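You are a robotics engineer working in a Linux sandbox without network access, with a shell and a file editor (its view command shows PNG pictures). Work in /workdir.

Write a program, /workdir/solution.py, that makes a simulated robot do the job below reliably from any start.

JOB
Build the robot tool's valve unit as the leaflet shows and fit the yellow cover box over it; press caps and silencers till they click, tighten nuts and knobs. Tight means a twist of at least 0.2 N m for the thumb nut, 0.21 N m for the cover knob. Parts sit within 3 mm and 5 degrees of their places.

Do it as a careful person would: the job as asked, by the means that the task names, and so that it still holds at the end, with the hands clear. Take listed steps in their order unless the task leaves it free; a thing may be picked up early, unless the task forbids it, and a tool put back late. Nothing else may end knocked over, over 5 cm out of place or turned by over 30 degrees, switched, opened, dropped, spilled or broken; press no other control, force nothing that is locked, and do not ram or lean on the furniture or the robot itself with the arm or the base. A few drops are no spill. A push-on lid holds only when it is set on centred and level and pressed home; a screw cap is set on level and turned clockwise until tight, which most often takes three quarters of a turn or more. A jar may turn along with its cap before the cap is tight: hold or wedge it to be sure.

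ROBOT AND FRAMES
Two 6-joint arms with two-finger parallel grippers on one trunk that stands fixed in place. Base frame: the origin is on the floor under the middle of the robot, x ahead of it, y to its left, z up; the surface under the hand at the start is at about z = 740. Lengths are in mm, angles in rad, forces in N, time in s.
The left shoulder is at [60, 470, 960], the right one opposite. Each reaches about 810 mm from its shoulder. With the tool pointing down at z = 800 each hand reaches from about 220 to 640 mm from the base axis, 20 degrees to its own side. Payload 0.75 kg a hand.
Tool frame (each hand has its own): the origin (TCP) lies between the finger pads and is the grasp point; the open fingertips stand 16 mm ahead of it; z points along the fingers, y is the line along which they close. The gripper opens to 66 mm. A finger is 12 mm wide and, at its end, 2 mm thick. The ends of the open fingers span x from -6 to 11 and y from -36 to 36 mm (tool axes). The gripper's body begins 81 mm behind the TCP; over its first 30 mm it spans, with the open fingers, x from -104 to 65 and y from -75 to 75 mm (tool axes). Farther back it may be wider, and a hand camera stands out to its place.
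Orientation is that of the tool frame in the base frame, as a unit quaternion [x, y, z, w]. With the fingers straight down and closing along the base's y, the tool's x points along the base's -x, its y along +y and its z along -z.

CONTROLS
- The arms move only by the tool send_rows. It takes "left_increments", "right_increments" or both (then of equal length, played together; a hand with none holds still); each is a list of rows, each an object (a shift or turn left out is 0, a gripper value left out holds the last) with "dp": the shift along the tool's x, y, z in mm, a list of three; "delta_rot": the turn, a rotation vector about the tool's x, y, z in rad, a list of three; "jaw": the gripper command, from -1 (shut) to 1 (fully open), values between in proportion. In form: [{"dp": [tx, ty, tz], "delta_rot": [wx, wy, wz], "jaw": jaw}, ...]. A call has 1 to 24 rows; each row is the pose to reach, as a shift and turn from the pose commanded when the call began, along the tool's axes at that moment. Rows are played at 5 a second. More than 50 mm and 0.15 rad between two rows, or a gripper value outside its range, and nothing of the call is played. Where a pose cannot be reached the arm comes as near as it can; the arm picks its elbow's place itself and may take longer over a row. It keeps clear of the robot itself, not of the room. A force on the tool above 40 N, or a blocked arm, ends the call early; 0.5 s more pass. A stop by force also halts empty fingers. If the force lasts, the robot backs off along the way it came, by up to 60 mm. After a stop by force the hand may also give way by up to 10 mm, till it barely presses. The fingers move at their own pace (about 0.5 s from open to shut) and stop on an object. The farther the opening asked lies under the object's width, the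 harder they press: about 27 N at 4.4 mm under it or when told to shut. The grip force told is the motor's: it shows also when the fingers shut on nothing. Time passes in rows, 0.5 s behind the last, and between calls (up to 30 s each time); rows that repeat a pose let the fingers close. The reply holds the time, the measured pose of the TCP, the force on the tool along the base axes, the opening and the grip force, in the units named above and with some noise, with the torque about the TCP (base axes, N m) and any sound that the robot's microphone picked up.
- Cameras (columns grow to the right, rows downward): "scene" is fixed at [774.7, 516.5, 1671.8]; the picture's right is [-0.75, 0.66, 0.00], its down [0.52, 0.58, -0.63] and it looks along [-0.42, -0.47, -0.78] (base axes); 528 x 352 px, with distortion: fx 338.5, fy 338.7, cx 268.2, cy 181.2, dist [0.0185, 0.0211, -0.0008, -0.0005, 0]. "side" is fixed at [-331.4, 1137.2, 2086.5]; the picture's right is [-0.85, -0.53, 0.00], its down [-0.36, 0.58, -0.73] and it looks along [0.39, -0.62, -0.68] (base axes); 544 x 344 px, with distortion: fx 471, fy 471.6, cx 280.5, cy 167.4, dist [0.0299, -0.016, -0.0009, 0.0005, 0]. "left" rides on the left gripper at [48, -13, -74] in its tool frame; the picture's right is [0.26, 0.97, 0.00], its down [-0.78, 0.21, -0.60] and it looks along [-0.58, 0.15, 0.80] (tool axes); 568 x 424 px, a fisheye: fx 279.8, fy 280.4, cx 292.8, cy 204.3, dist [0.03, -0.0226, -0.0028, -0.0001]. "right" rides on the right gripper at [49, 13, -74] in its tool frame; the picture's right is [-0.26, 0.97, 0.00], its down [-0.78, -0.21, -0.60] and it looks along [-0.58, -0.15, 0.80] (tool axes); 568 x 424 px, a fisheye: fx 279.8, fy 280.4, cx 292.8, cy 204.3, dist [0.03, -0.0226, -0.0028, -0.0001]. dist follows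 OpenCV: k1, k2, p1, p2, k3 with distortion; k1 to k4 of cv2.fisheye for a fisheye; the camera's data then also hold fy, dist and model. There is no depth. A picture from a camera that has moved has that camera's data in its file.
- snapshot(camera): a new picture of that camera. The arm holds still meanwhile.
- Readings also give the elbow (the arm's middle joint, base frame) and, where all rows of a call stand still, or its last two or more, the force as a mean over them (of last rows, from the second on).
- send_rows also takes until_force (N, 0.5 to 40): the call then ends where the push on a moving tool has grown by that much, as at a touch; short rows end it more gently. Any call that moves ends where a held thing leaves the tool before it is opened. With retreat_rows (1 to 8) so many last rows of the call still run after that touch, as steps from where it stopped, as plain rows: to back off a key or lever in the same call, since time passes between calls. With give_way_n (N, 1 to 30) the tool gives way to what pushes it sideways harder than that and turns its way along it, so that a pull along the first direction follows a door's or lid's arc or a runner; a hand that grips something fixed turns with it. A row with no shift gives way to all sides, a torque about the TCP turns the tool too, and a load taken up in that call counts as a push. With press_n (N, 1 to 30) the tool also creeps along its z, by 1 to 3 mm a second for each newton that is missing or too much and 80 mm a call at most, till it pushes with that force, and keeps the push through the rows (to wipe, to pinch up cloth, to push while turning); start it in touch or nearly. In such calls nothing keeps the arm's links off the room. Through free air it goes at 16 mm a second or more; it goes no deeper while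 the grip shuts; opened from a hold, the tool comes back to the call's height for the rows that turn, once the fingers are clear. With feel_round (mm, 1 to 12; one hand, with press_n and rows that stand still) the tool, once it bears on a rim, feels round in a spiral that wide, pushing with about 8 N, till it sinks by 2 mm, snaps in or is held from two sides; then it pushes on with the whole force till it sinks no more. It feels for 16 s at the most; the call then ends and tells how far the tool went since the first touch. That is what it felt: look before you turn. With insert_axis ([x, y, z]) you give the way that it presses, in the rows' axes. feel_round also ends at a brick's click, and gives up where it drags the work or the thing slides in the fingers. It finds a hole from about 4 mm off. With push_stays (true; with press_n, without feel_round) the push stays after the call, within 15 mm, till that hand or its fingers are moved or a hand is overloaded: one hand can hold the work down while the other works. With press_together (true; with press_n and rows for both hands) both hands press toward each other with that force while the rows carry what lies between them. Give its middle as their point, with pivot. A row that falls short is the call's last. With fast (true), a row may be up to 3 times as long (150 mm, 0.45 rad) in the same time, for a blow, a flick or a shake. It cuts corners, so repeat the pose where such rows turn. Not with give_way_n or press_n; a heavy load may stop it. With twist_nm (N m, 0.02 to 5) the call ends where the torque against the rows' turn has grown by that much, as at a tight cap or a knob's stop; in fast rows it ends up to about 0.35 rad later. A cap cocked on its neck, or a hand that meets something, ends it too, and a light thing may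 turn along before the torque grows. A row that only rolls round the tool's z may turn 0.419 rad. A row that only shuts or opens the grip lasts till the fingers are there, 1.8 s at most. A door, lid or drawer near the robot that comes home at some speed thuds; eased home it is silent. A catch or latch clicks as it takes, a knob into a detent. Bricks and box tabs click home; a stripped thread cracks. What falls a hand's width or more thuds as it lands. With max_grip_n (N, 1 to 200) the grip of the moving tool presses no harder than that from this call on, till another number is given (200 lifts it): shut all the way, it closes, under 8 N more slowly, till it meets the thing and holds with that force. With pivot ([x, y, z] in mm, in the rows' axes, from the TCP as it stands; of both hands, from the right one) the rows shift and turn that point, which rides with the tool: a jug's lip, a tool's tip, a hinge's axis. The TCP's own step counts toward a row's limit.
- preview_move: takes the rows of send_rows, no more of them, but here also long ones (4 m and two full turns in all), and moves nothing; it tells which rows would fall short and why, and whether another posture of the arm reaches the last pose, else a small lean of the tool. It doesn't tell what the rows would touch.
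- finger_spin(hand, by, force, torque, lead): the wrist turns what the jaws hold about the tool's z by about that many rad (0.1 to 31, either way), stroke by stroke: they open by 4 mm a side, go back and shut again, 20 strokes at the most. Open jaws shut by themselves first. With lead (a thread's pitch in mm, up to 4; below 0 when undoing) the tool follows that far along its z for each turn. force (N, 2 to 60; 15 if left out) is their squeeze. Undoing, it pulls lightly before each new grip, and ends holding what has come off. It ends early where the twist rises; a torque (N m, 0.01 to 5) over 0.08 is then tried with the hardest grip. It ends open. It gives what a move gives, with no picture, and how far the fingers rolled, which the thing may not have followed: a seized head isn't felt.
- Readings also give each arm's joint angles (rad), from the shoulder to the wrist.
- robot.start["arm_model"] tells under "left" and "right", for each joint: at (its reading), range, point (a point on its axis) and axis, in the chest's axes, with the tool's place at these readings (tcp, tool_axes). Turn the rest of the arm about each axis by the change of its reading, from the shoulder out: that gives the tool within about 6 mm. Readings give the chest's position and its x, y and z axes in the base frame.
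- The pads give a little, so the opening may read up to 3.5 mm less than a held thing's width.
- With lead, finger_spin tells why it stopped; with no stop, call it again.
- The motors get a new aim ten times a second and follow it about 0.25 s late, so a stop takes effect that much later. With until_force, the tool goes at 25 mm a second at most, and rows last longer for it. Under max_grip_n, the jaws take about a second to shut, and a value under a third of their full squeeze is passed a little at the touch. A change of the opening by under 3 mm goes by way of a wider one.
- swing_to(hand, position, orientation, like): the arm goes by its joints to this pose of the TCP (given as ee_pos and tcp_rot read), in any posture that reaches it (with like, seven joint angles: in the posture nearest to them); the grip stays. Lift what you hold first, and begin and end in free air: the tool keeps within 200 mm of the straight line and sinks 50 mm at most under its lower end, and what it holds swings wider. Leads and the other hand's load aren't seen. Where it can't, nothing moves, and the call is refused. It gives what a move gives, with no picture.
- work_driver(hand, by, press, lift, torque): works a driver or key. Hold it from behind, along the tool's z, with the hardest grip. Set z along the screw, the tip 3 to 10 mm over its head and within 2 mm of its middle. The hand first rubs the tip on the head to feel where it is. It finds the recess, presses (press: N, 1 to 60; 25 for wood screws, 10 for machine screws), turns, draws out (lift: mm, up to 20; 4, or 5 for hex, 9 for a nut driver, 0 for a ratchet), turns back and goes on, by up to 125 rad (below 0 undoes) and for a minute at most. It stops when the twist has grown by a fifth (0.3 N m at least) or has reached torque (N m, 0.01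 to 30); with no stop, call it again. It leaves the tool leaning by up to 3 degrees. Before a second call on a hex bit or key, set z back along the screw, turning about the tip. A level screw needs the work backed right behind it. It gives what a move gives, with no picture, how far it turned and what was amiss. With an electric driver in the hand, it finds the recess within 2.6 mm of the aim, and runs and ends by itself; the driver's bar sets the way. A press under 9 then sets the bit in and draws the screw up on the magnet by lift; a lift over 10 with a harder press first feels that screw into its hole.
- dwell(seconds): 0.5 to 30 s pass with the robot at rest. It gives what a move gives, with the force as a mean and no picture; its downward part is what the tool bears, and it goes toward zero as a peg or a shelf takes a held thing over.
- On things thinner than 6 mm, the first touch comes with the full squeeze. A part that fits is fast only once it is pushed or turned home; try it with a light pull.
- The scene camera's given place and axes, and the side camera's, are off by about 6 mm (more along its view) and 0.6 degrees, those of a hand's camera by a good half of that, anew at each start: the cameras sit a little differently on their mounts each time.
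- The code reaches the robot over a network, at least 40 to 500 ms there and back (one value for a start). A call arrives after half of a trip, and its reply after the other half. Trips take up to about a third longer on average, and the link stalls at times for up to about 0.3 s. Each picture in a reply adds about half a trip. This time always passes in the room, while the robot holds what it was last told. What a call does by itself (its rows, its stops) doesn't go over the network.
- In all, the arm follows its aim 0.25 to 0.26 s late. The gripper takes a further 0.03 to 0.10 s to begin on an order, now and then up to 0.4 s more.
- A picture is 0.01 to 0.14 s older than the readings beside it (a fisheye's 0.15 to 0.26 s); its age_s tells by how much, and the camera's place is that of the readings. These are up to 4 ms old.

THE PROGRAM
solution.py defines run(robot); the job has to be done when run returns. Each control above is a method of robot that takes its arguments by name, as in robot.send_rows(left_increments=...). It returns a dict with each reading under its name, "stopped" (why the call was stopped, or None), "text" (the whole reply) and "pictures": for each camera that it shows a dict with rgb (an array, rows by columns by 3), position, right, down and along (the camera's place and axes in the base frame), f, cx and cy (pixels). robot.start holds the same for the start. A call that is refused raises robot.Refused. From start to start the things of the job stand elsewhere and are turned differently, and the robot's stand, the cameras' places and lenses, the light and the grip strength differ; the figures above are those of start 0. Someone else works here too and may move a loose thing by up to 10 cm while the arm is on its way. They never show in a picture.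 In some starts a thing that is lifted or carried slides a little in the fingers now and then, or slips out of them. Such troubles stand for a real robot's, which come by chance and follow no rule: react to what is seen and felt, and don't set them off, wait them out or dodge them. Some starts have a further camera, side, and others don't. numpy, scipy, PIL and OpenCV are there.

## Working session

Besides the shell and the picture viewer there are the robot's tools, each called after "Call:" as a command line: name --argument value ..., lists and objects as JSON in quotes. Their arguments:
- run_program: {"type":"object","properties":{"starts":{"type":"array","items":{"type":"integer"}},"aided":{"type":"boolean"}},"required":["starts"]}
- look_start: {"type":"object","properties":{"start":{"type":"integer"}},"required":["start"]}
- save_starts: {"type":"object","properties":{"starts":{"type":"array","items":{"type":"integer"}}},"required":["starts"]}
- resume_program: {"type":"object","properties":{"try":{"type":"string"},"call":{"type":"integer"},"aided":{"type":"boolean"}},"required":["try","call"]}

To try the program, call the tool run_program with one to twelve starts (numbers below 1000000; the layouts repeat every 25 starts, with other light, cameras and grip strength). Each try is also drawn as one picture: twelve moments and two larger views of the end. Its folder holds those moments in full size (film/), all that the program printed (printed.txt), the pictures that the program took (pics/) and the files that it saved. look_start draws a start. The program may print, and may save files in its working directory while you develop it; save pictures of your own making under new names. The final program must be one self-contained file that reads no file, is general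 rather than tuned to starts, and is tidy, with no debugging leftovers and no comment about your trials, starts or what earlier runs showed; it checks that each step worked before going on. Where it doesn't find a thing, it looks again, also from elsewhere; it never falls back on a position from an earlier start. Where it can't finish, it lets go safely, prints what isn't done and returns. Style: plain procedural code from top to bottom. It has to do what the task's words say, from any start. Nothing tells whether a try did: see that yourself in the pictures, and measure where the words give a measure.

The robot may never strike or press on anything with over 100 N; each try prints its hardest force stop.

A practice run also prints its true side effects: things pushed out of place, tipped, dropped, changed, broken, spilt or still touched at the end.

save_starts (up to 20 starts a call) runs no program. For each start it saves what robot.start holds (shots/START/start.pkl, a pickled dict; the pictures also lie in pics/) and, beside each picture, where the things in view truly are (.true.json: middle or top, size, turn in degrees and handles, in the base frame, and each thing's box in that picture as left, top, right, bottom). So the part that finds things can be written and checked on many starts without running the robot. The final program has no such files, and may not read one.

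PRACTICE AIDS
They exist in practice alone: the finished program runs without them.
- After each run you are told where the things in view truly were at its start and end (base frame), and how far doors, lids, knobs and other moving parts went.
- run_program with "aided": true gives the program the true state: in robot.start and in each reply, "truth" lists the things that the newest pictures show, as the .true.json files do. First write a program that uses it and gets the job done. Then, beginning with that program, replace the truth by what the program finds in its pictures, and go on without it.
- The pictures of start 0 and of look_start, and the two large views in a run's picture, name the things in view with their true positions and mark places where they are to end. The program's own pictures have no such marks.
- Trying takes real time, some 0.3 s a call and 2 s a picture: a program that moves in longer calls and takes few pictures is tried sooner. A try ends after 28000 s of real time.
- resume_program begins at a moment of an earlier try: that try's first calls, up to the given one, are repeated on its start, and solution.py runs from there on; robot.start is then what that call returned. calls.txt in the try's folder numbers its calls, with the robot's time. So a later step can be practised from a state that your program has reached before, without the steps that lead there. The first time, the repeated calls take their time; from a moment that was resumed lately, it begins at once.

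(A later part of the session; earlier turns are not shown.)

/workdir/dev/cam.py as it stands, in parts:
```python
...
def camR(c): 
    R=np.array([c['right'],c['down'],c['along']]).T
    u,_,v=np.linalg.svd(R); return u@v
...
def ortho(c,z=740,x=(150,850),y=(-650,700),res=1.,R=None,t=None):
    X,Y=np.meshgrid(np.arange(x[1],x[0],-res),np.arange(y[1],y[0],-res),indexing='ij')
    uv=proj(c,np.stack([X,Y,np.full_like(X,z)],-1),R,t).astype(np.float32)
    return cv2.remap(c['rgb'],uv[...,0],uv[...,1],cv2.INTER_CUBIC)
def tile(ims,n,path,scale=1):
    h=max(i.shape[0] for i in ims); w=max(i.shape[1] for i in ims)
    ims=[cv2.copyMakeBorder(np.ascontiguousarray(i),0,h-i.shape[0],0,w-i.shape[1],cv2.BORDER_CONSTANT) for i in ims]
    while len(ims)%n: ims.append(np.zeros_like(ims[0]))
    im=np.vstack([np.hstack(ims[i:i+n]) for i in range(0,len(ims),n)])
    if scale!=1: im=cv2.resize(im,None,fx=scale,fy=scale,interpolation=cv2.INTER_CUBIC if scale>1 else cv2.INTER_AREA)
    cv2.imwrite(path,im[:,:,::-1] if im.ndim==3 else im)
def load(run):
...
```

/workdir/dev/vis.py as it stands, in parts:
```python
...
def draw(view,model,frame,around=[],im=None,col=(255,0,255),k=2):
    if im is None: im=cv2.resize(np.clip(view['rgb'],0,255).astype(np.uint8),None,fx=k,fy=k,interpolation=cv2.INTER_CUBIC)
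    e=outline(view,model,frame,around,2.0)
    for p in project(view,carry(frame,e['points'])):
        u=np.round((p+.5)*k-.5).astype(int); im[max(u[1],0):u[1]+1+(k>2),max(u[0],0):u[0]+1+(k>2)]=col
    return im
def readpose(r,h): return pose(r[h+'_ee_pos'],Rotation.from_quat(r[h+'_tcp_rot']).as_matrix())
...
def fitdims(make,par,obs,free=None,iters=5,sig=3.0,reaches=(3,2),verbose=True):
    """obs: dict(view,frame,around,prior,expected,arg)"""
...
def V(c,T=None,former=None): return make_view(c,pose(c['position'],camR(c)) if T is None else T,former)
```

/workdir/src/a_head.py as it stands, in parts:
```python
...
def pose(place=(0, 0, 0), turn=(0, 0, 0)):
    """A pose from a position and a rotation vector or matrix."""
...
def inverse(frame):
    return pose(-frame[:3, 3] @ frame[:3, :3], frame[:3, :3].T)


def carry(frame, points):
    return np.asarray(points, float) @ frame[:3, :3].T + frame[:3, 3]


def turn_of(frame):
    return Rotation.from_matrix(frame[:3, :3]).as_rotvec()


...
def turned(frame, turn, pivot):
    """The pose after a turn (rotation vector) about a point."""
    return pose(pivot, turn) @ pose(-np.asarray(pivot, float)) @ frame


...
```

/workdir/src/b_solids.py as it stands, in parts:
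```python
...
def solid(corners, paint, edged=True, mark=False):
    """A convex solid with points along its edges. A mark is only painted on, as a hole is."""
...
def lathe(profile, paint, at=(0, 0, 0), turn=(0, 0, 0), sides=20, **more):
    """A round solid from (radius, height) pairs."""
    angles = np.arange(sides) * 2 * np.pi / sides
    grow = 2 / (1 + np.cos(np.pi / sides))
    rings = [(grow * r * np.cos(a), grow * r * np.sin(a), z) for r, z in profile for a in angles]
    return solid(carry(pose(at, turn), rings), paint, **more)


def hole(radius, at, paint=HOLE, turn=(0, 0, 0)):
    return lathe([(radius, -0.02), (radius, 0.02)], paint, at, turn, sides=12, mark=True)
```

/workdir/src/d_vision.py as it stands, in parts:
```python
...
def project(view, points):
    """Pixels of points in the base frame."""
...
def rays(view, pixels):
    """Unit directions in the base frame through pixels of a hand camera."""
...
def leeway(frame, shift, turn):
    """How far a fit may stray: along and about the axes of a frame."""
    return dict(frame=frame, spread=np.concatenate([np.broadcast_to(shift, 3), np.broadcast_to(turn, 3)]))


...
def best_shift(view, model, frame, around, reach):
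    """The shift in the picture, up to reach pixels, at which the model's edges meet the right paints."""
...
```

```bash
cd /workdir; cat dev/lib.py dev/cam.py dev/t7.py; cat solution.py
```

```text
import numpy as np, pickle, time
from scipy.spatial.transform import Rotation as Ro
SH={'left':np.array([60,470,960.]),'right':np.array([60,-470,960.])}
L1,L2,L3,OFF=305.9,300.,199.7,0.1974
def Rz(a): return Ro.from_rotvec([0,0,a]).as_matrix()
def Ry(a): return Ro.from_rotvec([0,a,0]).as_matrix()
def Rx(a): return Ro.from_rotvec([a,0,0]).as_matrix()
DOWN=np.diag([-1.,1,-1])
def rot(yaw=0,pitch=0,roll=0):
    return Rz(np.radians(yaw))@Ry(-np.radians(pitch))@Rx(np.radians(roll))@DOWN
def ik(hand,p,R):
    w=np.array(p)-R[:,2]*L3-SH[hand]
    az=np.arctan2(w[1],w[0]); r=np.hypot(w[0],w[1]); d=np.linalg.norm(w)
    c=(d*d-L1*L1-L2*L2)/(2*L1*L2)
    if abs(c)>1: return None
    e=np.arccos(c)
    a=np.arctan2(r,w[2])-np.arctan2(L2*np.sin(e),L1+L2*np.cos(e))
    q2=a-OFF; q4=e+OFF
    M=(Rz(az)@Ry(q2+q4)).T@R
    q6=np.arccos(np.clip(M[2,2],-1,1)); q5=np.arctan2(M[1,2],M[0,2]); q7=np.arctan2(M[2,1],-M[2,0])
    return np.array([az,q2,q4,q5,q6,q7])
def ok(hand,p,R,m=0.02):
    q=ik(hand,p,R)
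    return q is not None and q[1]<1.2217-m and 0.3<q[2]<3.05 and q[4]<2.199-m and abs(q[5])<3.05-m
LOG=[];CMD={};JAW={'left':1,'right':1};LAST={}
def init(robot):
    s=robot.start
    for h in('left','right'): CMD[h]=(np.array(s[h+'_ee_pos']),Ro.from_quat(s[h+'_tcp_rot']).as_matrix())
    LAST['r']=s
def pose(hand,r=None):
    r=r or LAST['r']
    return np.array(r[hand+'_ee_pos']),Ro.from_quat(r[hand+'_tcp_rot']).as_matrix()
def go(robot,hand,p,R,jaw=None,step=30,hold=2,quiet=False,**kw):
    p=np.array(p,float)
    if jaw is not None: JAW[hand]=jaw
    while True:
        p0,R0=CMD[hand]
        d=R0.T@(p-p0); w=Ro.from_matrix(R0.T@R).as_rotvec()
        n=int(max(np.linalg.norm(d)/step,np.linalg.norm(w)/0.12))+1
        m=min(n,24-hold)
        rows=[dict(dp=list(d*(i+1)/n),delta_rot=list(w*(i+1)/n),jaw=JAW[hand]) for i in range(m)]
        rows+=[rows[-1]]*hold
        r=robot.send_rows(**{hand+'_increments':rows},**kw)
        LAST['r']=r
        CMD[hand]=(p0+R0@d*m/n,R0@Ro.from_rotvec(w*m/n).as_matrix())
        LOG.append(('go',hand,CMD[hand],r))
        if not quiet: print(hand,np.round(CMD[hand][0],1),r[hand+'_ee_pos'],r[hand+'_contact_force'],r[hand+'_width'],r['stopped'],extra(r))
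        if r['stopped'] or 'out of reach' in r['text']:
            CMD[hand]=pose(hand); return r
        if m==n: return r
def extra(r):
    keys=('time_s','left_','right_','chest','left joints','right joints')
    return [l for l in r['text'].split('\n') if not l.startswith(keys)]
def snap(robot,c,tag=None):
    r=robot.snapshot(camera=c); LOG.append(('snap',c,r,LAST['r'],tag)); return r
def save(): pickle.dump(LOG,open('log.pkl','wb'))
import numpy as np, cv2
def camR(c): 
    R=np.array([c['right'],c['down'],c['along']]).T
    u,_,v=np.linalg.svd(R); return u@v
def proj_local(c,X):
    X=np.asarray(X,float); k=c['dist']
    if c['model']=='fisheye':
        r=np.hypot(X[...,0],X[...,1])+1e-12; t=np.arctan2(r,X[...,2]); t2=t*t
        s=t*(1+t2*(k[0]+t2*(k[1]+t2*(k[2]+t2*k[3]))))/r
        x,y=X[...,0]*s,X[...,1]*s
    else:
        a,b=X[...,0]/X[...,2],X[...,1]/X[...,2]; r2=a*a+b*b; g=1+r2*(k[0]+r2*(k[1]+r2*k[4]))
        x=a*g+2*k[2]*a*b+k[3]*(r2+2*a*a); y=b*g+k[2]*(r2+2*b*b)+2*k[3]*a*b
    return np.stack([x*c['f']+c['cx'],y*c['fy']+c['cy']],-1)
def proj(c,P,R=None,t=None):
    R=camR(c) if R is None else R; t=c['position'] if t is None else t
    return proj_local(c,(np.asarray(P,float)-t)@R)
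def rays_local(c,uv):
    uv=np.asarray(uv,float); k=c['dist']
    x=(uv[...,0]-c['cx'])/c['f']; y=(uv[...,1]-c['cy'])/c['fy']
    if c['model']=='fisheye':
        td=np.hypot(x,y)+1e-12; t=td.copy()
        for _ in range(12):
            t2=t*t; t=td/(1+t2*(k[0]+t2*(k[1]+t2*(k[2]+t2*k[3]))))
        s=np.sin(t)/td
        return np.stack([x*s,y*s,np.cos(t)],-1)
    a,b=x.copy(),y.copy()
    for _ in range(8):
        r2=a*a+b*b; g=1+r2*(k[0]+r2*(k[1]+r2*k[4]))
        a,b=(x-2*k[2]*a*b-k[3]*(r2+2*a*a))/g,(y-k[2]*(r2+2*b*b)-2*k[3]*a*b)/g
    v=np.stack([a,b,np.ones_like(a)],-1); return v/np.linalg.norm(v,axis=-1,keepdims=True)
def onplane(c,uv,z,R=None,t=None):
    R=camR(c) if R is None else R; t=c['position'] if t is None else t
    d=rays_local(c,uv)@R.T
    return t+d*((z-t[2])/d[...,2])[...,None]
def ortho(c,z=740,x=(150,850),y=(-650,700),res=1.,R=None,t=None):
    X,Y=np.meshgrid(np.arange(x[1],x[0],-res),np.arange(y[1],y[0],-res),indexing='ij')
    uv=proj(c,np.stack([X,Y,np.full_like(X,z)],-1),R,t).astype(np.float32)
    return cv2.remap(c['rgb'],uv[...,0],uv[...,1],cv2.INTER_CUBIC)
def tile(ims,n,path,scale=1):
    h=max(i.shape[0] for i in ims); w=max(i.shape[1] for i in ims)
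    ims=[cv2.copyMakeBorder(np.ascontiguousarray(i),0,h-i.shape[0],0,w-i.shape[1],cv2.BORDER_CONSTANT) for i in ims]
    while len(ims)%n: ims.append(np.zeros_like(ims[0]))
    im=np.vstack([np.hstack(ims[i:i+n]) for i in range(0,len(ims),n)])
    if scale!=1: im=cv2.resize(im,None,fx=scale,fy=scale,interpolation=cv2.INTER_CUBIC if scale>1 else cv2.INTER_AREA)
    cv2.imwrite(path,im[:,:,::-1] if im.ndim==3 else im)
def load(run):
    import pickle,glob
    L=pickle.load(open(glob.glob(f'/workdir/runs/{run}/log.pkl')[0],'rb'))
    out=[]
    for l in L:
        if l[0]=='snap':
            c=l[2]['pictures'][l[1]]; c['hand']=l[1]; c['read']=l[3]; c['tag']=l[4]; c['truth']=l[2].get('truth'); out.append(c)
    return out
exec(open('/workdir/dev/vis.py').read())
def make(p,w):
    out=[]
    for s in(1,-1):
        pts=[(p['a0'],0,16),(p['a1'],0,16),(p['a0'],p['t0'],16),(p['a1'],p['t0'],16),
             (p['b1'],p['yk'],-42),(p['b1'],p['tk'],-42),(p['c0'],p['yc'],-57),(p['c0'],p['tc'],-57)]
        out.append(solid([(x,s*(y+w/2+p['y0']),z) for x,y,z in pts],BLACK))
        out.append(lathe([(11.5,s*(w/2+4)),(11.5,s*(w/2+25))],BLACK,(20,0,-53),(-np.pi/2,0,0),sides=10,edged=False))
        out.append(box((-25,26),(s*(w/2+4),s*(w/2+27)),(-85,-55),BLACK,edged=False))
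    return out
par=dict(a0=-2,a1=8,t0=2,b1=22,yk=4,tk=20,c0=-22,yc=6,tc=24,y0=0)
obs=[]
cs=[startpic(s,h) for s in range(25) for h in('left','right')]
for r in('3','7','13','17'): cs+=load('006_start'+r)[4:6]
for c in cs:
    v=V(c); T=readpose(c['read'],c['hand']); w=c['read'][c['hand']+'_width']; w=66 if w>60 else round(w)
    m=make(par,w)
    sh,sc=best_shift(v,m,T,[],24)
    p=carry(T,[0,0,0]); d=length(p-v['pose'][:3,3])
    T2=shifted(T,(rays(v,project(v,p)+sh)-rays(v,project(v,p)))*d)
    obs.append(dict(view=v,frame=T2,expected=T,prior=leeway(pose(v['pose'][:3,3],T[:3,:3]),2.5,.35*DEG),arg=w,c=c))
par=fitdims(make,par,obs,iters=6)
E_=[]
for o in obs:
    D=inverse(o['expected'])@o['frame']; E_.append(np.r_[D[:3,3],turn_of(D)/DEG,o['r']['share'],(inverse(o['frame'])@o['view']['pose'])[:3,3],(inverse(o['expected'])@o['view']['pose'])[:3,3]])
E_=np.array(E_); print(E_[:12]); print(E_[50:]); print(E_[:50:2].mean(0),E_[:50:2].std(0),E_[1:50:2].mean(0),E_[1:50:2].std(0),sep='\n')
tile([draw(o['view'],make(par,o['arg']),o['frame'],k=2)[200:,:] for o in (obs[0],obs[7],obs[54],obs[55])],2,'tmp/a.png',.8)
import sys; sys.path.insert(0,'/workdir/dev')
from lib import *
from cam import *
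def aim(hand,tgt,yaw,pitch,dist,off=0.3):
    R=rot(yaw,pitch)
    cam=np.array([48,-13 if hand=='left' else 13,-74.])
    d=np.array([-0.58+off,0.15 if hand=='left' else -0.15,0.8+off*.5]); d/=np.linalg.norm(d)
    return np.array(tgt)-R@(cam+d*dist),R
def run(robot):
    t0=time.time(); print('begin',t0%10000)
    init(robot)
    im=ortho(robot.start['pictures']['scene'],755,(200,650),(-400,400),4.).astype(int)
    m=(im[...,2]>1.5*im[...,0])&(im[...,2]>60)
    i,j=np.nonzero(m); F=np.array([650-4*np.median(i),400-4*np.median(j),780]); print(F)
    rng=np.random.default_rng(int(abs(F[1])))
    go(robot,'right',[330,-400,1050],rot(0),step=45)
    for h,sg in(('left',1),('right',-1)):
        for p,y in (([250,sg*480,1000],0),([480,sg*480,1000],0),([500,sg*250,1000],-sg*10),([260,sg*220,1000],-sg*10)):
            go(robot,h,p,rot(y),step=45); snap(robot,h,'survey')
        if h=='left':
            for j in (0.3,-0.4,-1,1): go(robot,h,*CMD[h],jaw=j,hold=5); snap(robot,h,'jaw')
        n=0
        while n<8:
            yaw=-sg*rng.uniform(-30,150); pitch=rng.uniform(-10,35)
            p,R=aim(h,F+rng.normal(0,25,3)*[1,1,0],yaw,pitch,rng.uniform(220,400),rng.uniform(0,.35))
            if not ok(h,p,R,0.1) or p[2]<930 or abs(ik(h,p,R)[5])>2.2: continue
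            go(robot,h,p,R,step=45,hold=3); snap(robot,h,'fix'); n+=1
        go(robot,h,[330,sg*400,1050],rot(0),step=45)
    save(); print('took',time.time()-t0)
```

```bash
cd /workdir; cat > dev/t8.py <<'E'
import sys; sys.path.insert(0,'/workdir/dev')
from cam import *
L=load('005_start0')
tile([L[i]['rgb'] for i in (0,2,5,7,12,14,23,25,27)],3,'tmp/a.png',1)
E
python dev/t8.py
```

```text
(no output)
```

View /workdir/tmp/a.png

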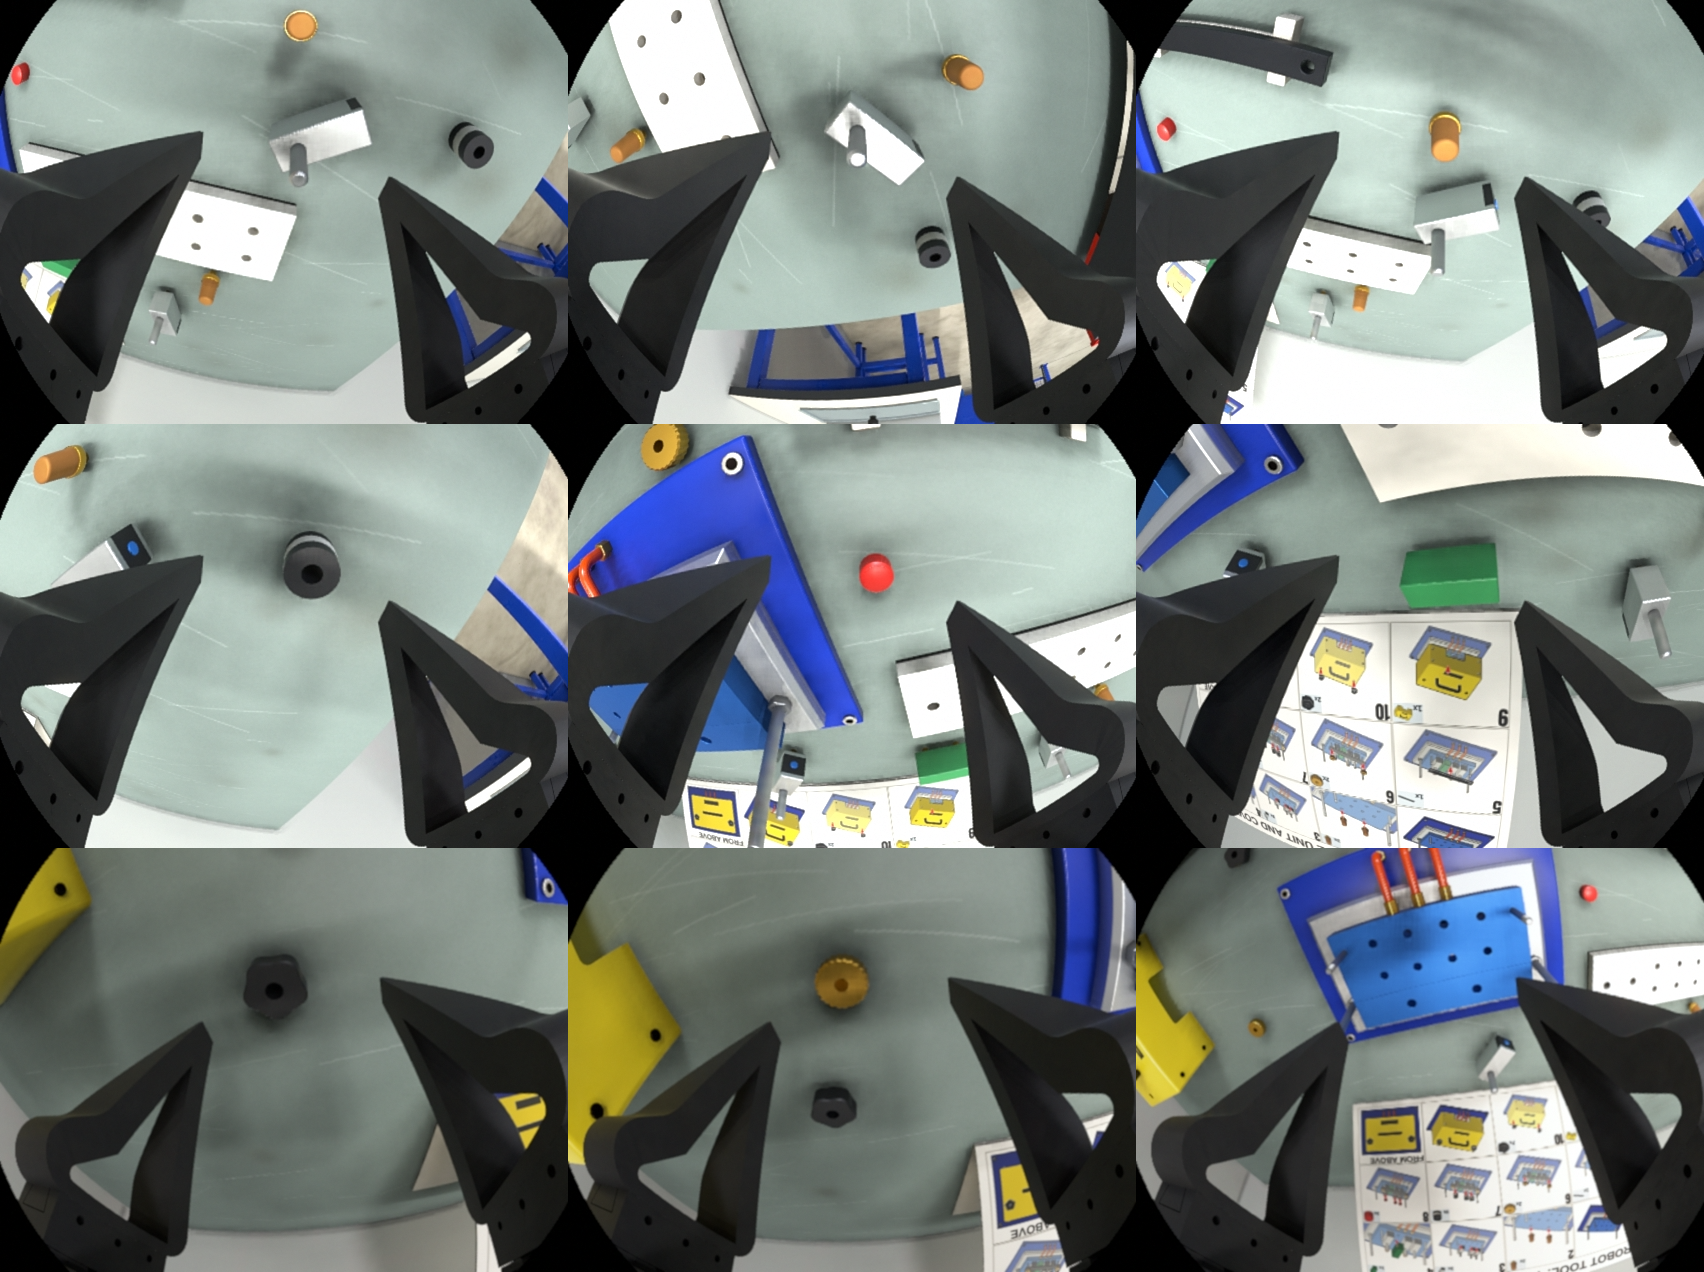

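View /workdir/start0/pics/000_scene.png

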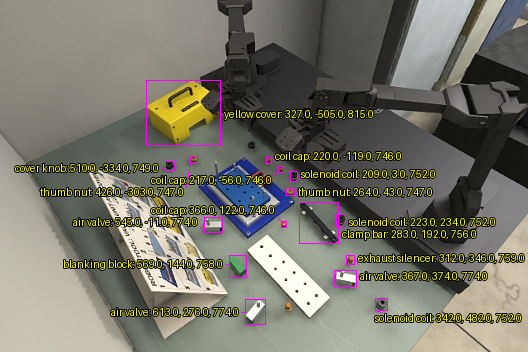

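```bash
cd /workdir; cat > dev/t8.py <<'E'
import sys; sys.path.insert(0,'/workdir/dev')
from cam import *
L=load('005_start0')
tile([L[i]['rgb'] for i in (29,30,31,32,33,34)],3,'tmp/a.png',1.1)
import pickle
b=pickle.load(open('tmp/ba.pkl','rb')); print(type(b), b if len(str(b))<1500 else str(b)[:1500])
E
python dev/t8.py
```

```text
<class 'tuple'> ({27: (array([[ 0.25894978,  0.76442304,  0.59042564],
       [ 0.96578696, -0.19595301, -0.16987631],
       [-0.01416169,  0.61421482, -0.78901179]]), array([ 315.57863728,  -29.88816514, 1026.04192427])), 28: (array([[-0.56620091,  0.64889204,  0.50828697],
       [ 0.82294232,  0.47996662,  0.30397035],
       [-0.04671684,  0.59039915, -0.80575826]]), array([ 306.80171673,  -84.87826547, 1018.44838847])), 29: (array([[-0.99611718,  0.06213435,  0.06236896],
       [ 0.0866799 ,  0.81611728,  0.57134856],
       [-0.01540001,  0.57453625, -0.81833425]]), array([ 349.2691883 , -132.08199178, 1019.10129317])), 30: (array([[-0.70589067, -0.58046858, -0.40592437],
       [-0.70823487,  0.58733344,  0.39171775],
       [ 0.01103311,  0.5639997 , -0.82570128]]), array([ 405.42613345, -127.91577616, 1022.08826293])), 31: (array([[ 0.08559627, -0.81393179, -0.57462015],
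       [-0.9959601 , -0.05418807, -0.07160395],
       [ 0.02714317,  0.57842777, -0.81528189]]), array([ 442.62261015,  -81.22933131, 1028.77828251])), 32: (array([[-0.99490434,  0.09997187,  0.01307583],
       [ 0.06863344,  0.57653815,  0.81418254],
       [ 0.07385664,  0.81093118, -0.58046172]]), array([ 358.14069768, -237.51136118, 1019.90394908])), 33: (array([[ 0.24056225,  0.49973004,  0.83210558],
       [ 0.96645376, -0.20279442, -0.15761201],
       [ 0.08998291,  0.84210707, -0.53175066]]), array([ 209.6577432 ,  -22.39527478, 1023.77952744])), 34: (array([[ 0.96618268,  0.18774361,  0.17675793],
   
```

View /workdir/tmp/a.png

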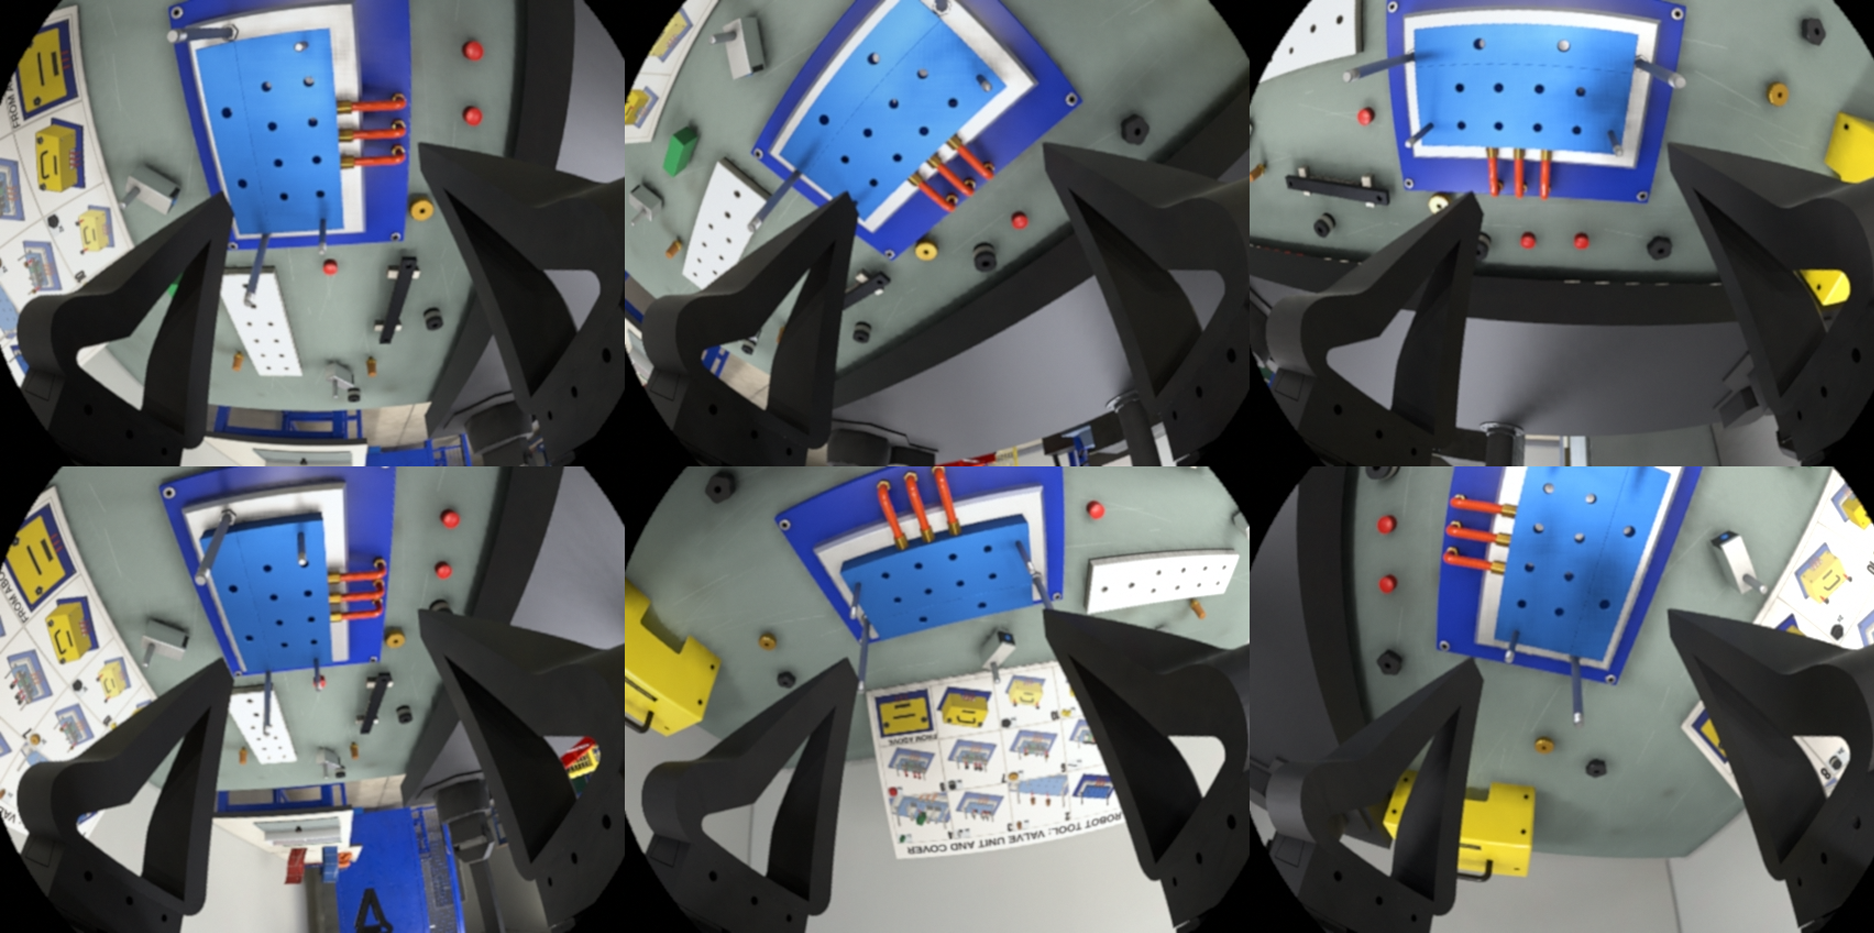

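```bash
cd /workdir; cat > dev/t9.py <<'E'
exec(open('/workdir/dev/vis.py').read())
def fingers(w,p=dict(a0=-2.1,a1=7.9,t0=1.8,b1=20.7,yk=4.1,tk=23.3,c0=-22.5,yc=5.1,tc=24,y0=.3)):
    out=[]
    for s in(1,-1):
        pts=[(p['a0'],0,16),(p['a1'],0,16),(p['a0'],p['t0'],16),(p['a1'],p['t0'],16),
             (p['b1'],p['yk'],-42),(p['b1'],p['tk'],-42),(p['c0'],p['yc'],-57),(p['c0'],p['tc'],-57)]
        out.append(solid([(x,s*(y+w/2+p['y0']),z) for x,y,z in pts],BLACK))
        out.append(lathe([(11.5,s*(w/2+4)),(11.5,s*(w/2+25))],BLACK,(20,0,-53),(-np.pi/2,0,0),sides=10,edged=False))
        out.append(box((-25,26),(s*(w/2+4),s*(w/2+27)),(-85,-55),BLACK,edged=False))
    return out
def fixture(p,a=None):
    m=[box((p['bx0'],p['bx1']),(-p['by'],p['by']),(0,p['bz']),NAVY),
       box((p['gx0'],p['gx1']),(-p['gy'],p['gy']),(p['bz'],p['gz']),METAL),
       box((p['mx0'],p['mx1']),(-p['my'],p['my']),(p['gz'],p['mz']),BLUE)]
    for s in(1,-1):
        for x in(p['vx'],p['vx']+32):
            for y in(16,48): m.append(hole(p['vr'],(x,s*y,p['mz'])))
        m.append(hole(p['sr'],(p['sx'],s*p['sy'],p['mz'])))
        m.append(lathe([(p['r1'],p['mz']),(p['r1'],p['z1'])],METAL,(p['x1'],s*p['y1'],0),sides=10))
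        m.append(lathe([(p['r2'],p['gz']),(p['r2'],p['z2'])],METAL,(p['x2'],s*p['y2'],0),sides=10))
        m.append(lathe([(p['r3'],p['z2']),(p['r3'],p['z3'])],METAL,(p['x2'],s*p['y2'],0),sides=10))
        for x in(p['cx0'],p['cx1']): m.append(lathe([(p['cr'],p['bz']),(p['cr'],p['cz'])],WHITE,(x,s*p['cy'],0),sides=10))
    for y in(-p['hy'],0,p['hy']):
        m.append(lathe([(p['hr'],p['hx']),(p['hr'],-50)],RED,(0,y,p['hz']),(0,np.pi/2,0),sides=8))
        m.append(lathe([(5,-50),(5,-35.5)],BRASS,(0,y,p['hz']),(0,np.pi/2,0),sides=6,edged=False))
    return m
if __name__=='__main__':
    par=dict(bx0=-102,bx1=102,by=134,bz=10,gx0=-55,gx1=86,gy=111,gz=22,mx0=-35.5,mx1=66,my=86,mz=45.6,vx=-16.6,vr=3.75,sr=4.5,sx=50.3,sy=32,
      r1=3,z1=90,x1=-16.6,y1=75.5,r2=4,z2=100,r3=3,z3=124,x2=42,y2=95.5,cx0=-92.5,cx1=92.5,cy=126,cr=5,cz=11.4,hy=23,hr=4,hx=-90,hz=34)
    L=load('005_start0'); B=pickle.load(open('tmp/ba.pkl','rb')); print(B[1:])
    FG=fingers(66); obs=[]
    for i,(R,t) in B[0].items():
        c=L[i]; T=pose(t,R); v=V(c,T); tool=T@inverse(pose(c['position'],camR(c)))@readpose(c['read'],c['hand'])
        F=pose([382.7,-50.6,740])
        obs.append(dict(view=v,frame=F,around=[(FG,tool)],prior=leeway(pose(t),3,1*DEG)))
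    t0=time.time()
    par=fitdims(fixture,par,obs,free=[k for k in par if k not in('mz','vx')],iters=5); print(time.time()-t0)
    m=fixture(par)
    tile([draw(o['view'],m,o['frame'],o['around'],k=3)[:800,300:1500] for o in (obs[4],obs[6])],1,'tmp/a.png',1)
E
python dev/t9.py
```

```text
(array([382.66, -50.63, 751.37]),)
0 9 rms 0.29 share 0.69 step 1.06
1 9 rms 0.24 share 0.73 step 0.97
2 9 rms 0.22 share 0.75 step 1.07
3 9 rms 0.20 share 0.75 step 0.65
4 9 rms 0.20 share 0.75 step 0.33
{'bx0': -102.17, 'bx1': 101.91, 'by': 134.47, 'bz': 8.95, 'gx0': -54.11, 'gx1': 85.72, 'gy': 109.31, 'gz': 25.7, 'mx0': -35.37, 'mx1': 66.11, 'my': 86.78, 'mz': 45.6, 'vx': -16.6, 'vr': 3.44, 'sr': 4.11, 'sx': 50.34, 'sy': 31.98, 'r1': 2.75, 'z1': 90.06, 'x1': -16.54, 'y1': 75.83, 'r2': 3.75, 'z2': 100.53, 'r3': 3.56, 'z3': 125.18, 'x2': 42.44, 'y2': 95.08, 'cx0': -92.48, 'cx1': 92.88, 'cy': 126.61, 'cr': 5.28, 'cz': 10.86, 'hy': 23.87, 'hr': 3.68, 'hx': -89.5, 'hz': 36.9}
sd {'bx0': 0.23, 'bx1': 0.28, 'by': 0.29, 'bz': 0.38, 'gx0': 0.14, 'gx1': 0.99, 'gy': 0.23, 'gz': 0.3, 'mx0': 0.1, 'mx1': 0.14, 'my': 0.15, 'vr': 0.05, 'sr': 0.1, 'sx': 0.18, 'sy': 0.15, 'r1': 0.11, 'z1': 0.51, 'x1': 0.16, 'y1': 0.22, 'r2': 0.09, 'z2': 1.52, 'r3': 0.14, 'z3': 0.47, 'x2': 0.16, 'y2': 0.21, 'cx0': 0.38, 'cx1': 0.39, 'cy': 0.39, 'cr': 0.18, 'cz': 0.73, 'hy': 0.07, 'hr': 0.05, 'hx': 0.46, 'hz': 0.3}
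12.35135269165039
```

View /workdir/tmp/a.png

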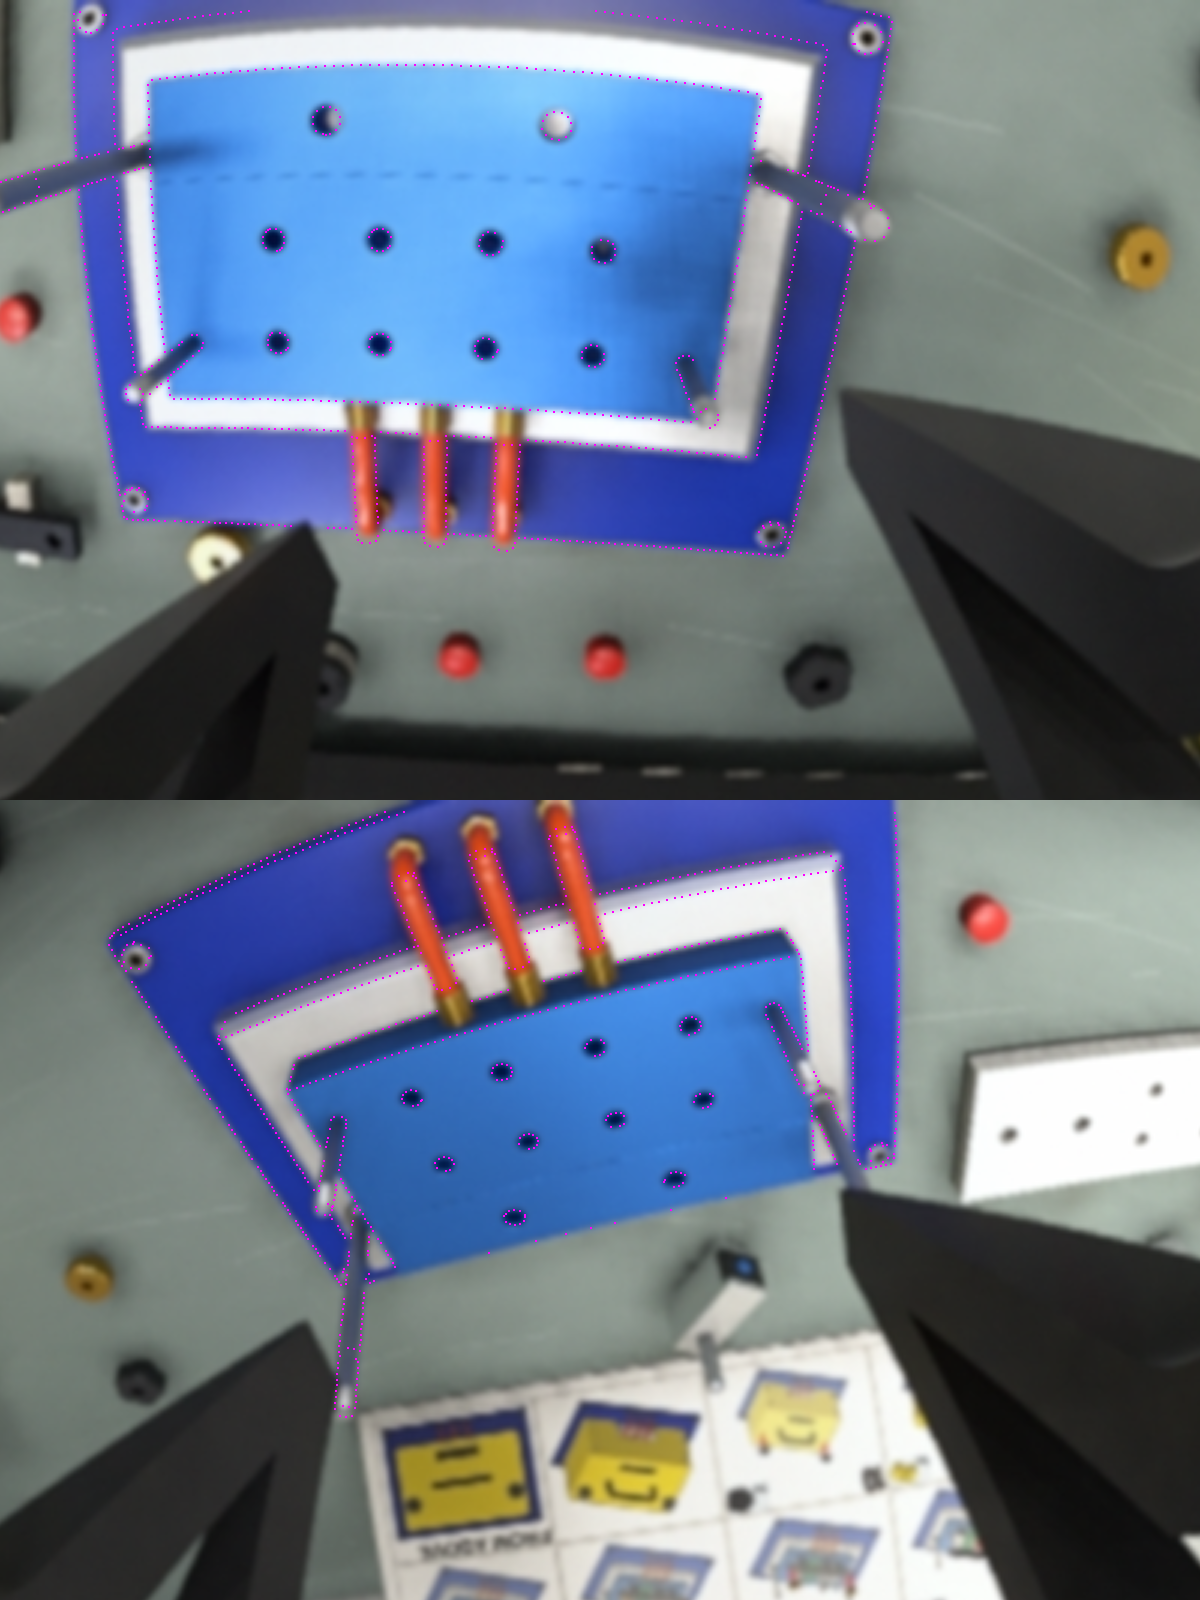

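```bash
cd /workdir; cat > dev/t10.py <<'E'
exec(open('/workdir/dev/t9.py').read().split("if __name__")[0])
par={'bx0': -102.17, 'bx1': 101.91, 'by': 134.47, 'bz': 9.5, 'gx0': -54.11, 'gx1': 85., 'gy': 109.31, 'gz': 25.7, 'mx0': -35.37, 'mx1': 66.11, 'my': 86.78, 'mz': 45.6, 'vx': -16.6, 'vr': 3.44, 'sr': 4.11, 'sx': 50.34, 'sy': 31.98, 'r1': 2.75, 'z1': 90.06, 'x1': -16.54, 'y1': 75.83, 'r2': 3.75, 'z2': 100.53, 'r3': 3.56, 'z3': 125.18, 'x2': 42.44, 'y2': 95.08, 'cx0': -92.48, 'cx1': 92.88, 'cy': 126.61, 'cr': 5.28, 'cz': 10.86, 'hy': 23.87, 'hr': 3.68, 'hx': -89.5, 'hz': 36.9}
from cam import ortho
M=fixture(par); FG=fingers(66); obs=[]
for s in(3,7,13,17):
    st=pickle.load(open(f'shots/{s}/start.pkl','rb'))
    im=ortho(st['pictures']['scene'],755,(200,650),(-400,400),4.).astype(int)
    m=(im[...,2]>1.5*im[...,0])&(im[...,2]>60); i,j=np.nonzero(m); F=pose([650-4*np.median(i),400-4*np.median(j),740])
    for c in load(f'006_start{s}'):
        if c['tag']!='fix': continue
        t0=time.time()
        v=V(c); tool=readpose(c['read'],c['hand']); ar=[(FG,tool)]; eye=v['pose'][:3,3]
        t1=time.time()
        sh,sc=best_shift(v,M,F,ar,48)
        p=carry(F,[0,0,30]); a=rays(v,project(v,p)); b=rays(v,project(v,p)+sh)
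        F2=turned(F,np.cross(a,b),eye); t2=time.time()
        r=fit(v,M,F2,ar,leeway(pose(eye),15,4*DEG),(12,7,3.5,2),F)
        D=r['pose']@inverse(F)
        print(s,c['hand'],sh,'%.2f share %.2f n %d'%(sc,r['share'],r['count']),r['pose'][:3,3],turn_of(r['pose'])/DEG,r['doubt'][:3],r['doubt'][3:]/DEG,'t %.2f %.2f %.2f'%(t1-t0,t2-t1,time.time()-t2))
        obs.append(dict(view=v,frame=r['pose'],around=ar,prior=leeway(pose(eye),15,4*DEG),c=c,s=s,r=r))
obs=[o for o in obs if o['r']['share']>.55]
par=fitdims(fixture,par,obs,free=[k for k in par if k not in('mz','vx')],iters=3)
pickle.dump([dict(s=o['s'],hand=o['c']['hand'],read=o['c']['read'],cam=o['view']['pose'],F=o['frame'],share=o['r']['share']) for o in obs],open('tmp/fix.pkl','wb'))
E
python dev/t10.py | awk 'NR%3==0 || NR>62'
```

```text
3 left [-17.  16.] 0.46 share 0.85 n 578 [440.92 -22.54 749.68] [-1.02 -2.69 -2.29] [2.37 1.5  1.79] [0.2  0.42 0.13] t 0.02 0.02 0.07
3 left [-19.  19.] 0.31 share 0.80 n 735 [435.76 -15.6  746.83] [-0.44 -3.2  -2.83] [0.58 0.64 0.52] [0.13 0.14 0.08] t 0.02 0.03 0.08
3 right [-10.   0.] 0.46 share 0.76 n 574 [435.2    0.6  738.11] [-0.97 -0.35 -0.34] [0.72 0.68 0.91] [0.18 0.15 0.11] t 0.02 0.03 0.08
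3 right [ -7. -10.] 0.46 share 0.76 n 562 [439.41  -3.28 736.21] [-1.74 -1.22 -1.24] [0.88 0.81 0.61] [0.15 0.15 0.09] t 0.02 0.03 0.07
3 right [-14.  -2.] 0.58 share 0.81 n 832 [437.97  -1.69 740.65] [-1.19 -1.1  -1.02] [0.57 0.49 0.35] [0.1  0.13 0.07] t 0.02 0.03 0.09
7 left [ 0. 16.] 0.31 share 0.76 n 598 [ 396.31 -148.83  762.14] [ 0.77 -3.16 -0.36] [0.9  1.14 1.29] [0.16 0.25 0.13] t 0.02 0.04 0.11
7 left [-3.  2.] 0.29 share 0.75 n 578 [ 392.31 -146.56  751.29] [ 1.79 -2.36 -1.3 ] [1.05 0.75 0.78] [0.15 0.22 0.12] t 0.02 0.03 0.08
7 left [4. 1.] 0.34 share 0.74 n 642 [ 399.11 -139.73  748.27] [ 2.23 -1.93  0.  ] [1.25 1.12 0.98] [0.18 0.2  0.11] t 0.02 0.03 0.08
7 right [ 1. -5.] 0.19 share 0.78 n 650 [ 382.59 -147.97  740.47] [ 2.4   1.11 -4.09] [0.94 1.   0.8 ] [0.18 0.23 0.11] t 0.02 0.03 0.08
7 right [-1. 10.] 0.27 share 0.72 n 571 [ 389.72 -133.98  743.79] [ 0.89 -0.24 -3.58] [0.89 0.75 1.18] [0.17 0.18 0.11] t 0.02 0.03 0.08
13 left [ 2. 23.] 0.54 share 0.83 n 673 [481.81  80.92 763.94] [-4.76  0.56  1.06] [0.73 0.68 0.78] [0.15 0.13 0.08] t 0.03 0.04 0.07
13 left [ -9. -18.] 0.28 share 0.76 n 670 [467.    86.65 738.84] [-3.63  3.03  0.6 ] [0.7  0.63 0.46] [0.12 0.15 0.08] t 0.02 0.03 0.08
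13 left [ 4. 25.] 0.50 share 0.81 n 624 [488.8   83.05 766.74] [-4.83  0.28  1.8 ] [0.81 0.67 1.02] [0.18 0.13 0.1 ] t 0.02 0.03 0.07
13 right [-3.  3.] 0.41 share 0.74 n 596 [487.   102.34 743.15] [ 0.34  0.23 -0.91] [0.87 0.61 0.93] [0.16 0.15 0.12] t 0.02 0.03 0.08
13 right [-4.  3.] 0.40 share 0.76 n 555 [487.85 101.31 743.33] [ 0.33 -0.04 -0.93] [1.09 0.67 1.34] [0.21 0.21 0.13] t 0.02 0.02 0.07
13 right [-3.  3.] 0.45 share 0.76 n 528 [487.05 104.08 743.64] [ 0.53  0.02 -0.65] [1.03 0.94 1.31] [0.21 0.16 0.12] t 0.02 0.03 0.07
17 left [-2.  2.] 0.33 share 0.77 n 627 [437.07  -6.   738.05] [ 1.09 -2.61 -1.32] [0.73 0.64 0.58] [0.14 0.14 0.08] t 0.02 0.03 0.08
17 left [-2.  4.] 0.30 share 0.72 n 608 [438.42  -6.35 740.33] [ 1.14 -2.43 -1.48] [0.99 0.79 0.86] [0.17 0.18 0.1 ] t 0.02 0.03 0.08
17 right [13. 16.] 0.17 share 0.79 n 639 [430.94  11.16 747.82] [ 3.78  2.56 -3.54] [0.69 0.56 0.63] [0.14 0.15 0.1 ] t 0.02 0.03 0.08
17 right [-4. 19.] 0.57 share 0.72 n 500 [431.21  22.12 756.8 ] [ 4.06  0.39 -0.69] [1.26 1.07 1.19] [0.2  0.2  0.12] t 0.02 0.02 0.07
17 right [ -2. -12.] 0.21 share 0.75 n 619 [419.3   -3.81 729.44] [ 2.53  3.63 -3.45] [0.79 1.05 1.03] [0.16 0.21 0.13] t 0.02 0.03 0.08
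17 right [12. 19.] 0.26 share 0.74 n 575 [428.19  21.12 748.94] [ 4.04  1.77 -2.21] [1.03 0.93 0.83] [0.19 0.17 0.1 ] t 0.02 0.03 0.07
0 64 rms 0.22 share 0.77 step 0.66
1 64 rms 0.21 share 0.77 step 0.68
2 64 rms 0.21 share 0.77 step 0.51
{'bx0': -102.06, 'bx1': 101.37, 'by': 134.1, 'bz': 9.35, 'gx0': -54.03, 'gx1': 83.15, 'gy': 108.82, 'gz': 26.19, 'mx0': -35.33, 'mx1': 65.84, 'my': 86.56, 'mz': 45.6, 'vx': -16.6, 'vr': 3.32, 'sr': 3.91, 'sx': 50.05, 'sy': 31.94, 'r1': 2.78, 'z1': 89.78, 'x1': -16.46, 'y1': 75.72, 'r2': 3.77, 'z2': 100.82, 'r3': 3.77, 'z3': 125.26, 'x2': 42.28, 'y2': 94.72, 'cx0': -91.93, 'cx1': 92.32, 'cy': 125.86, 'cr': 5.09, 'cz': 11.5, 'hy': 23.9, 'hr': 3.71, 'hx': -89.2, 'hz': 36.71}
sd {'bx0': 0.12, 'bx1': 0.13, 'by': 0.13, 'bz': 0.08, 'gx0': 0.07, 'gx1': 0.28, 'gy': 0.12, 'gz': 0.08, 'mx0': 0.06, 'mx1': 0.09, 'my': 0.09, 'vr': 0.03, 'sr': 0.06, 'sx': 0.1, 'sy': 0.09, 'r1': 0.04, 'z1': 0.19, 'x1': 0.07, 'y1': 0.1, 'r2': 0.03, 'z2': 0.41, 'r3': 0.05, 'z3': 0.19, 'x2': 0.08, 'y2': 0.1, 'cx0': 0.17, 'cx1': 0.21, 'cy': 0.16, 'cr': 0.08, 'cz': 0.26, 'hy': 0.04, 'hr': 0.02, 'hx': 0.19, 'hz': 0.09}
```

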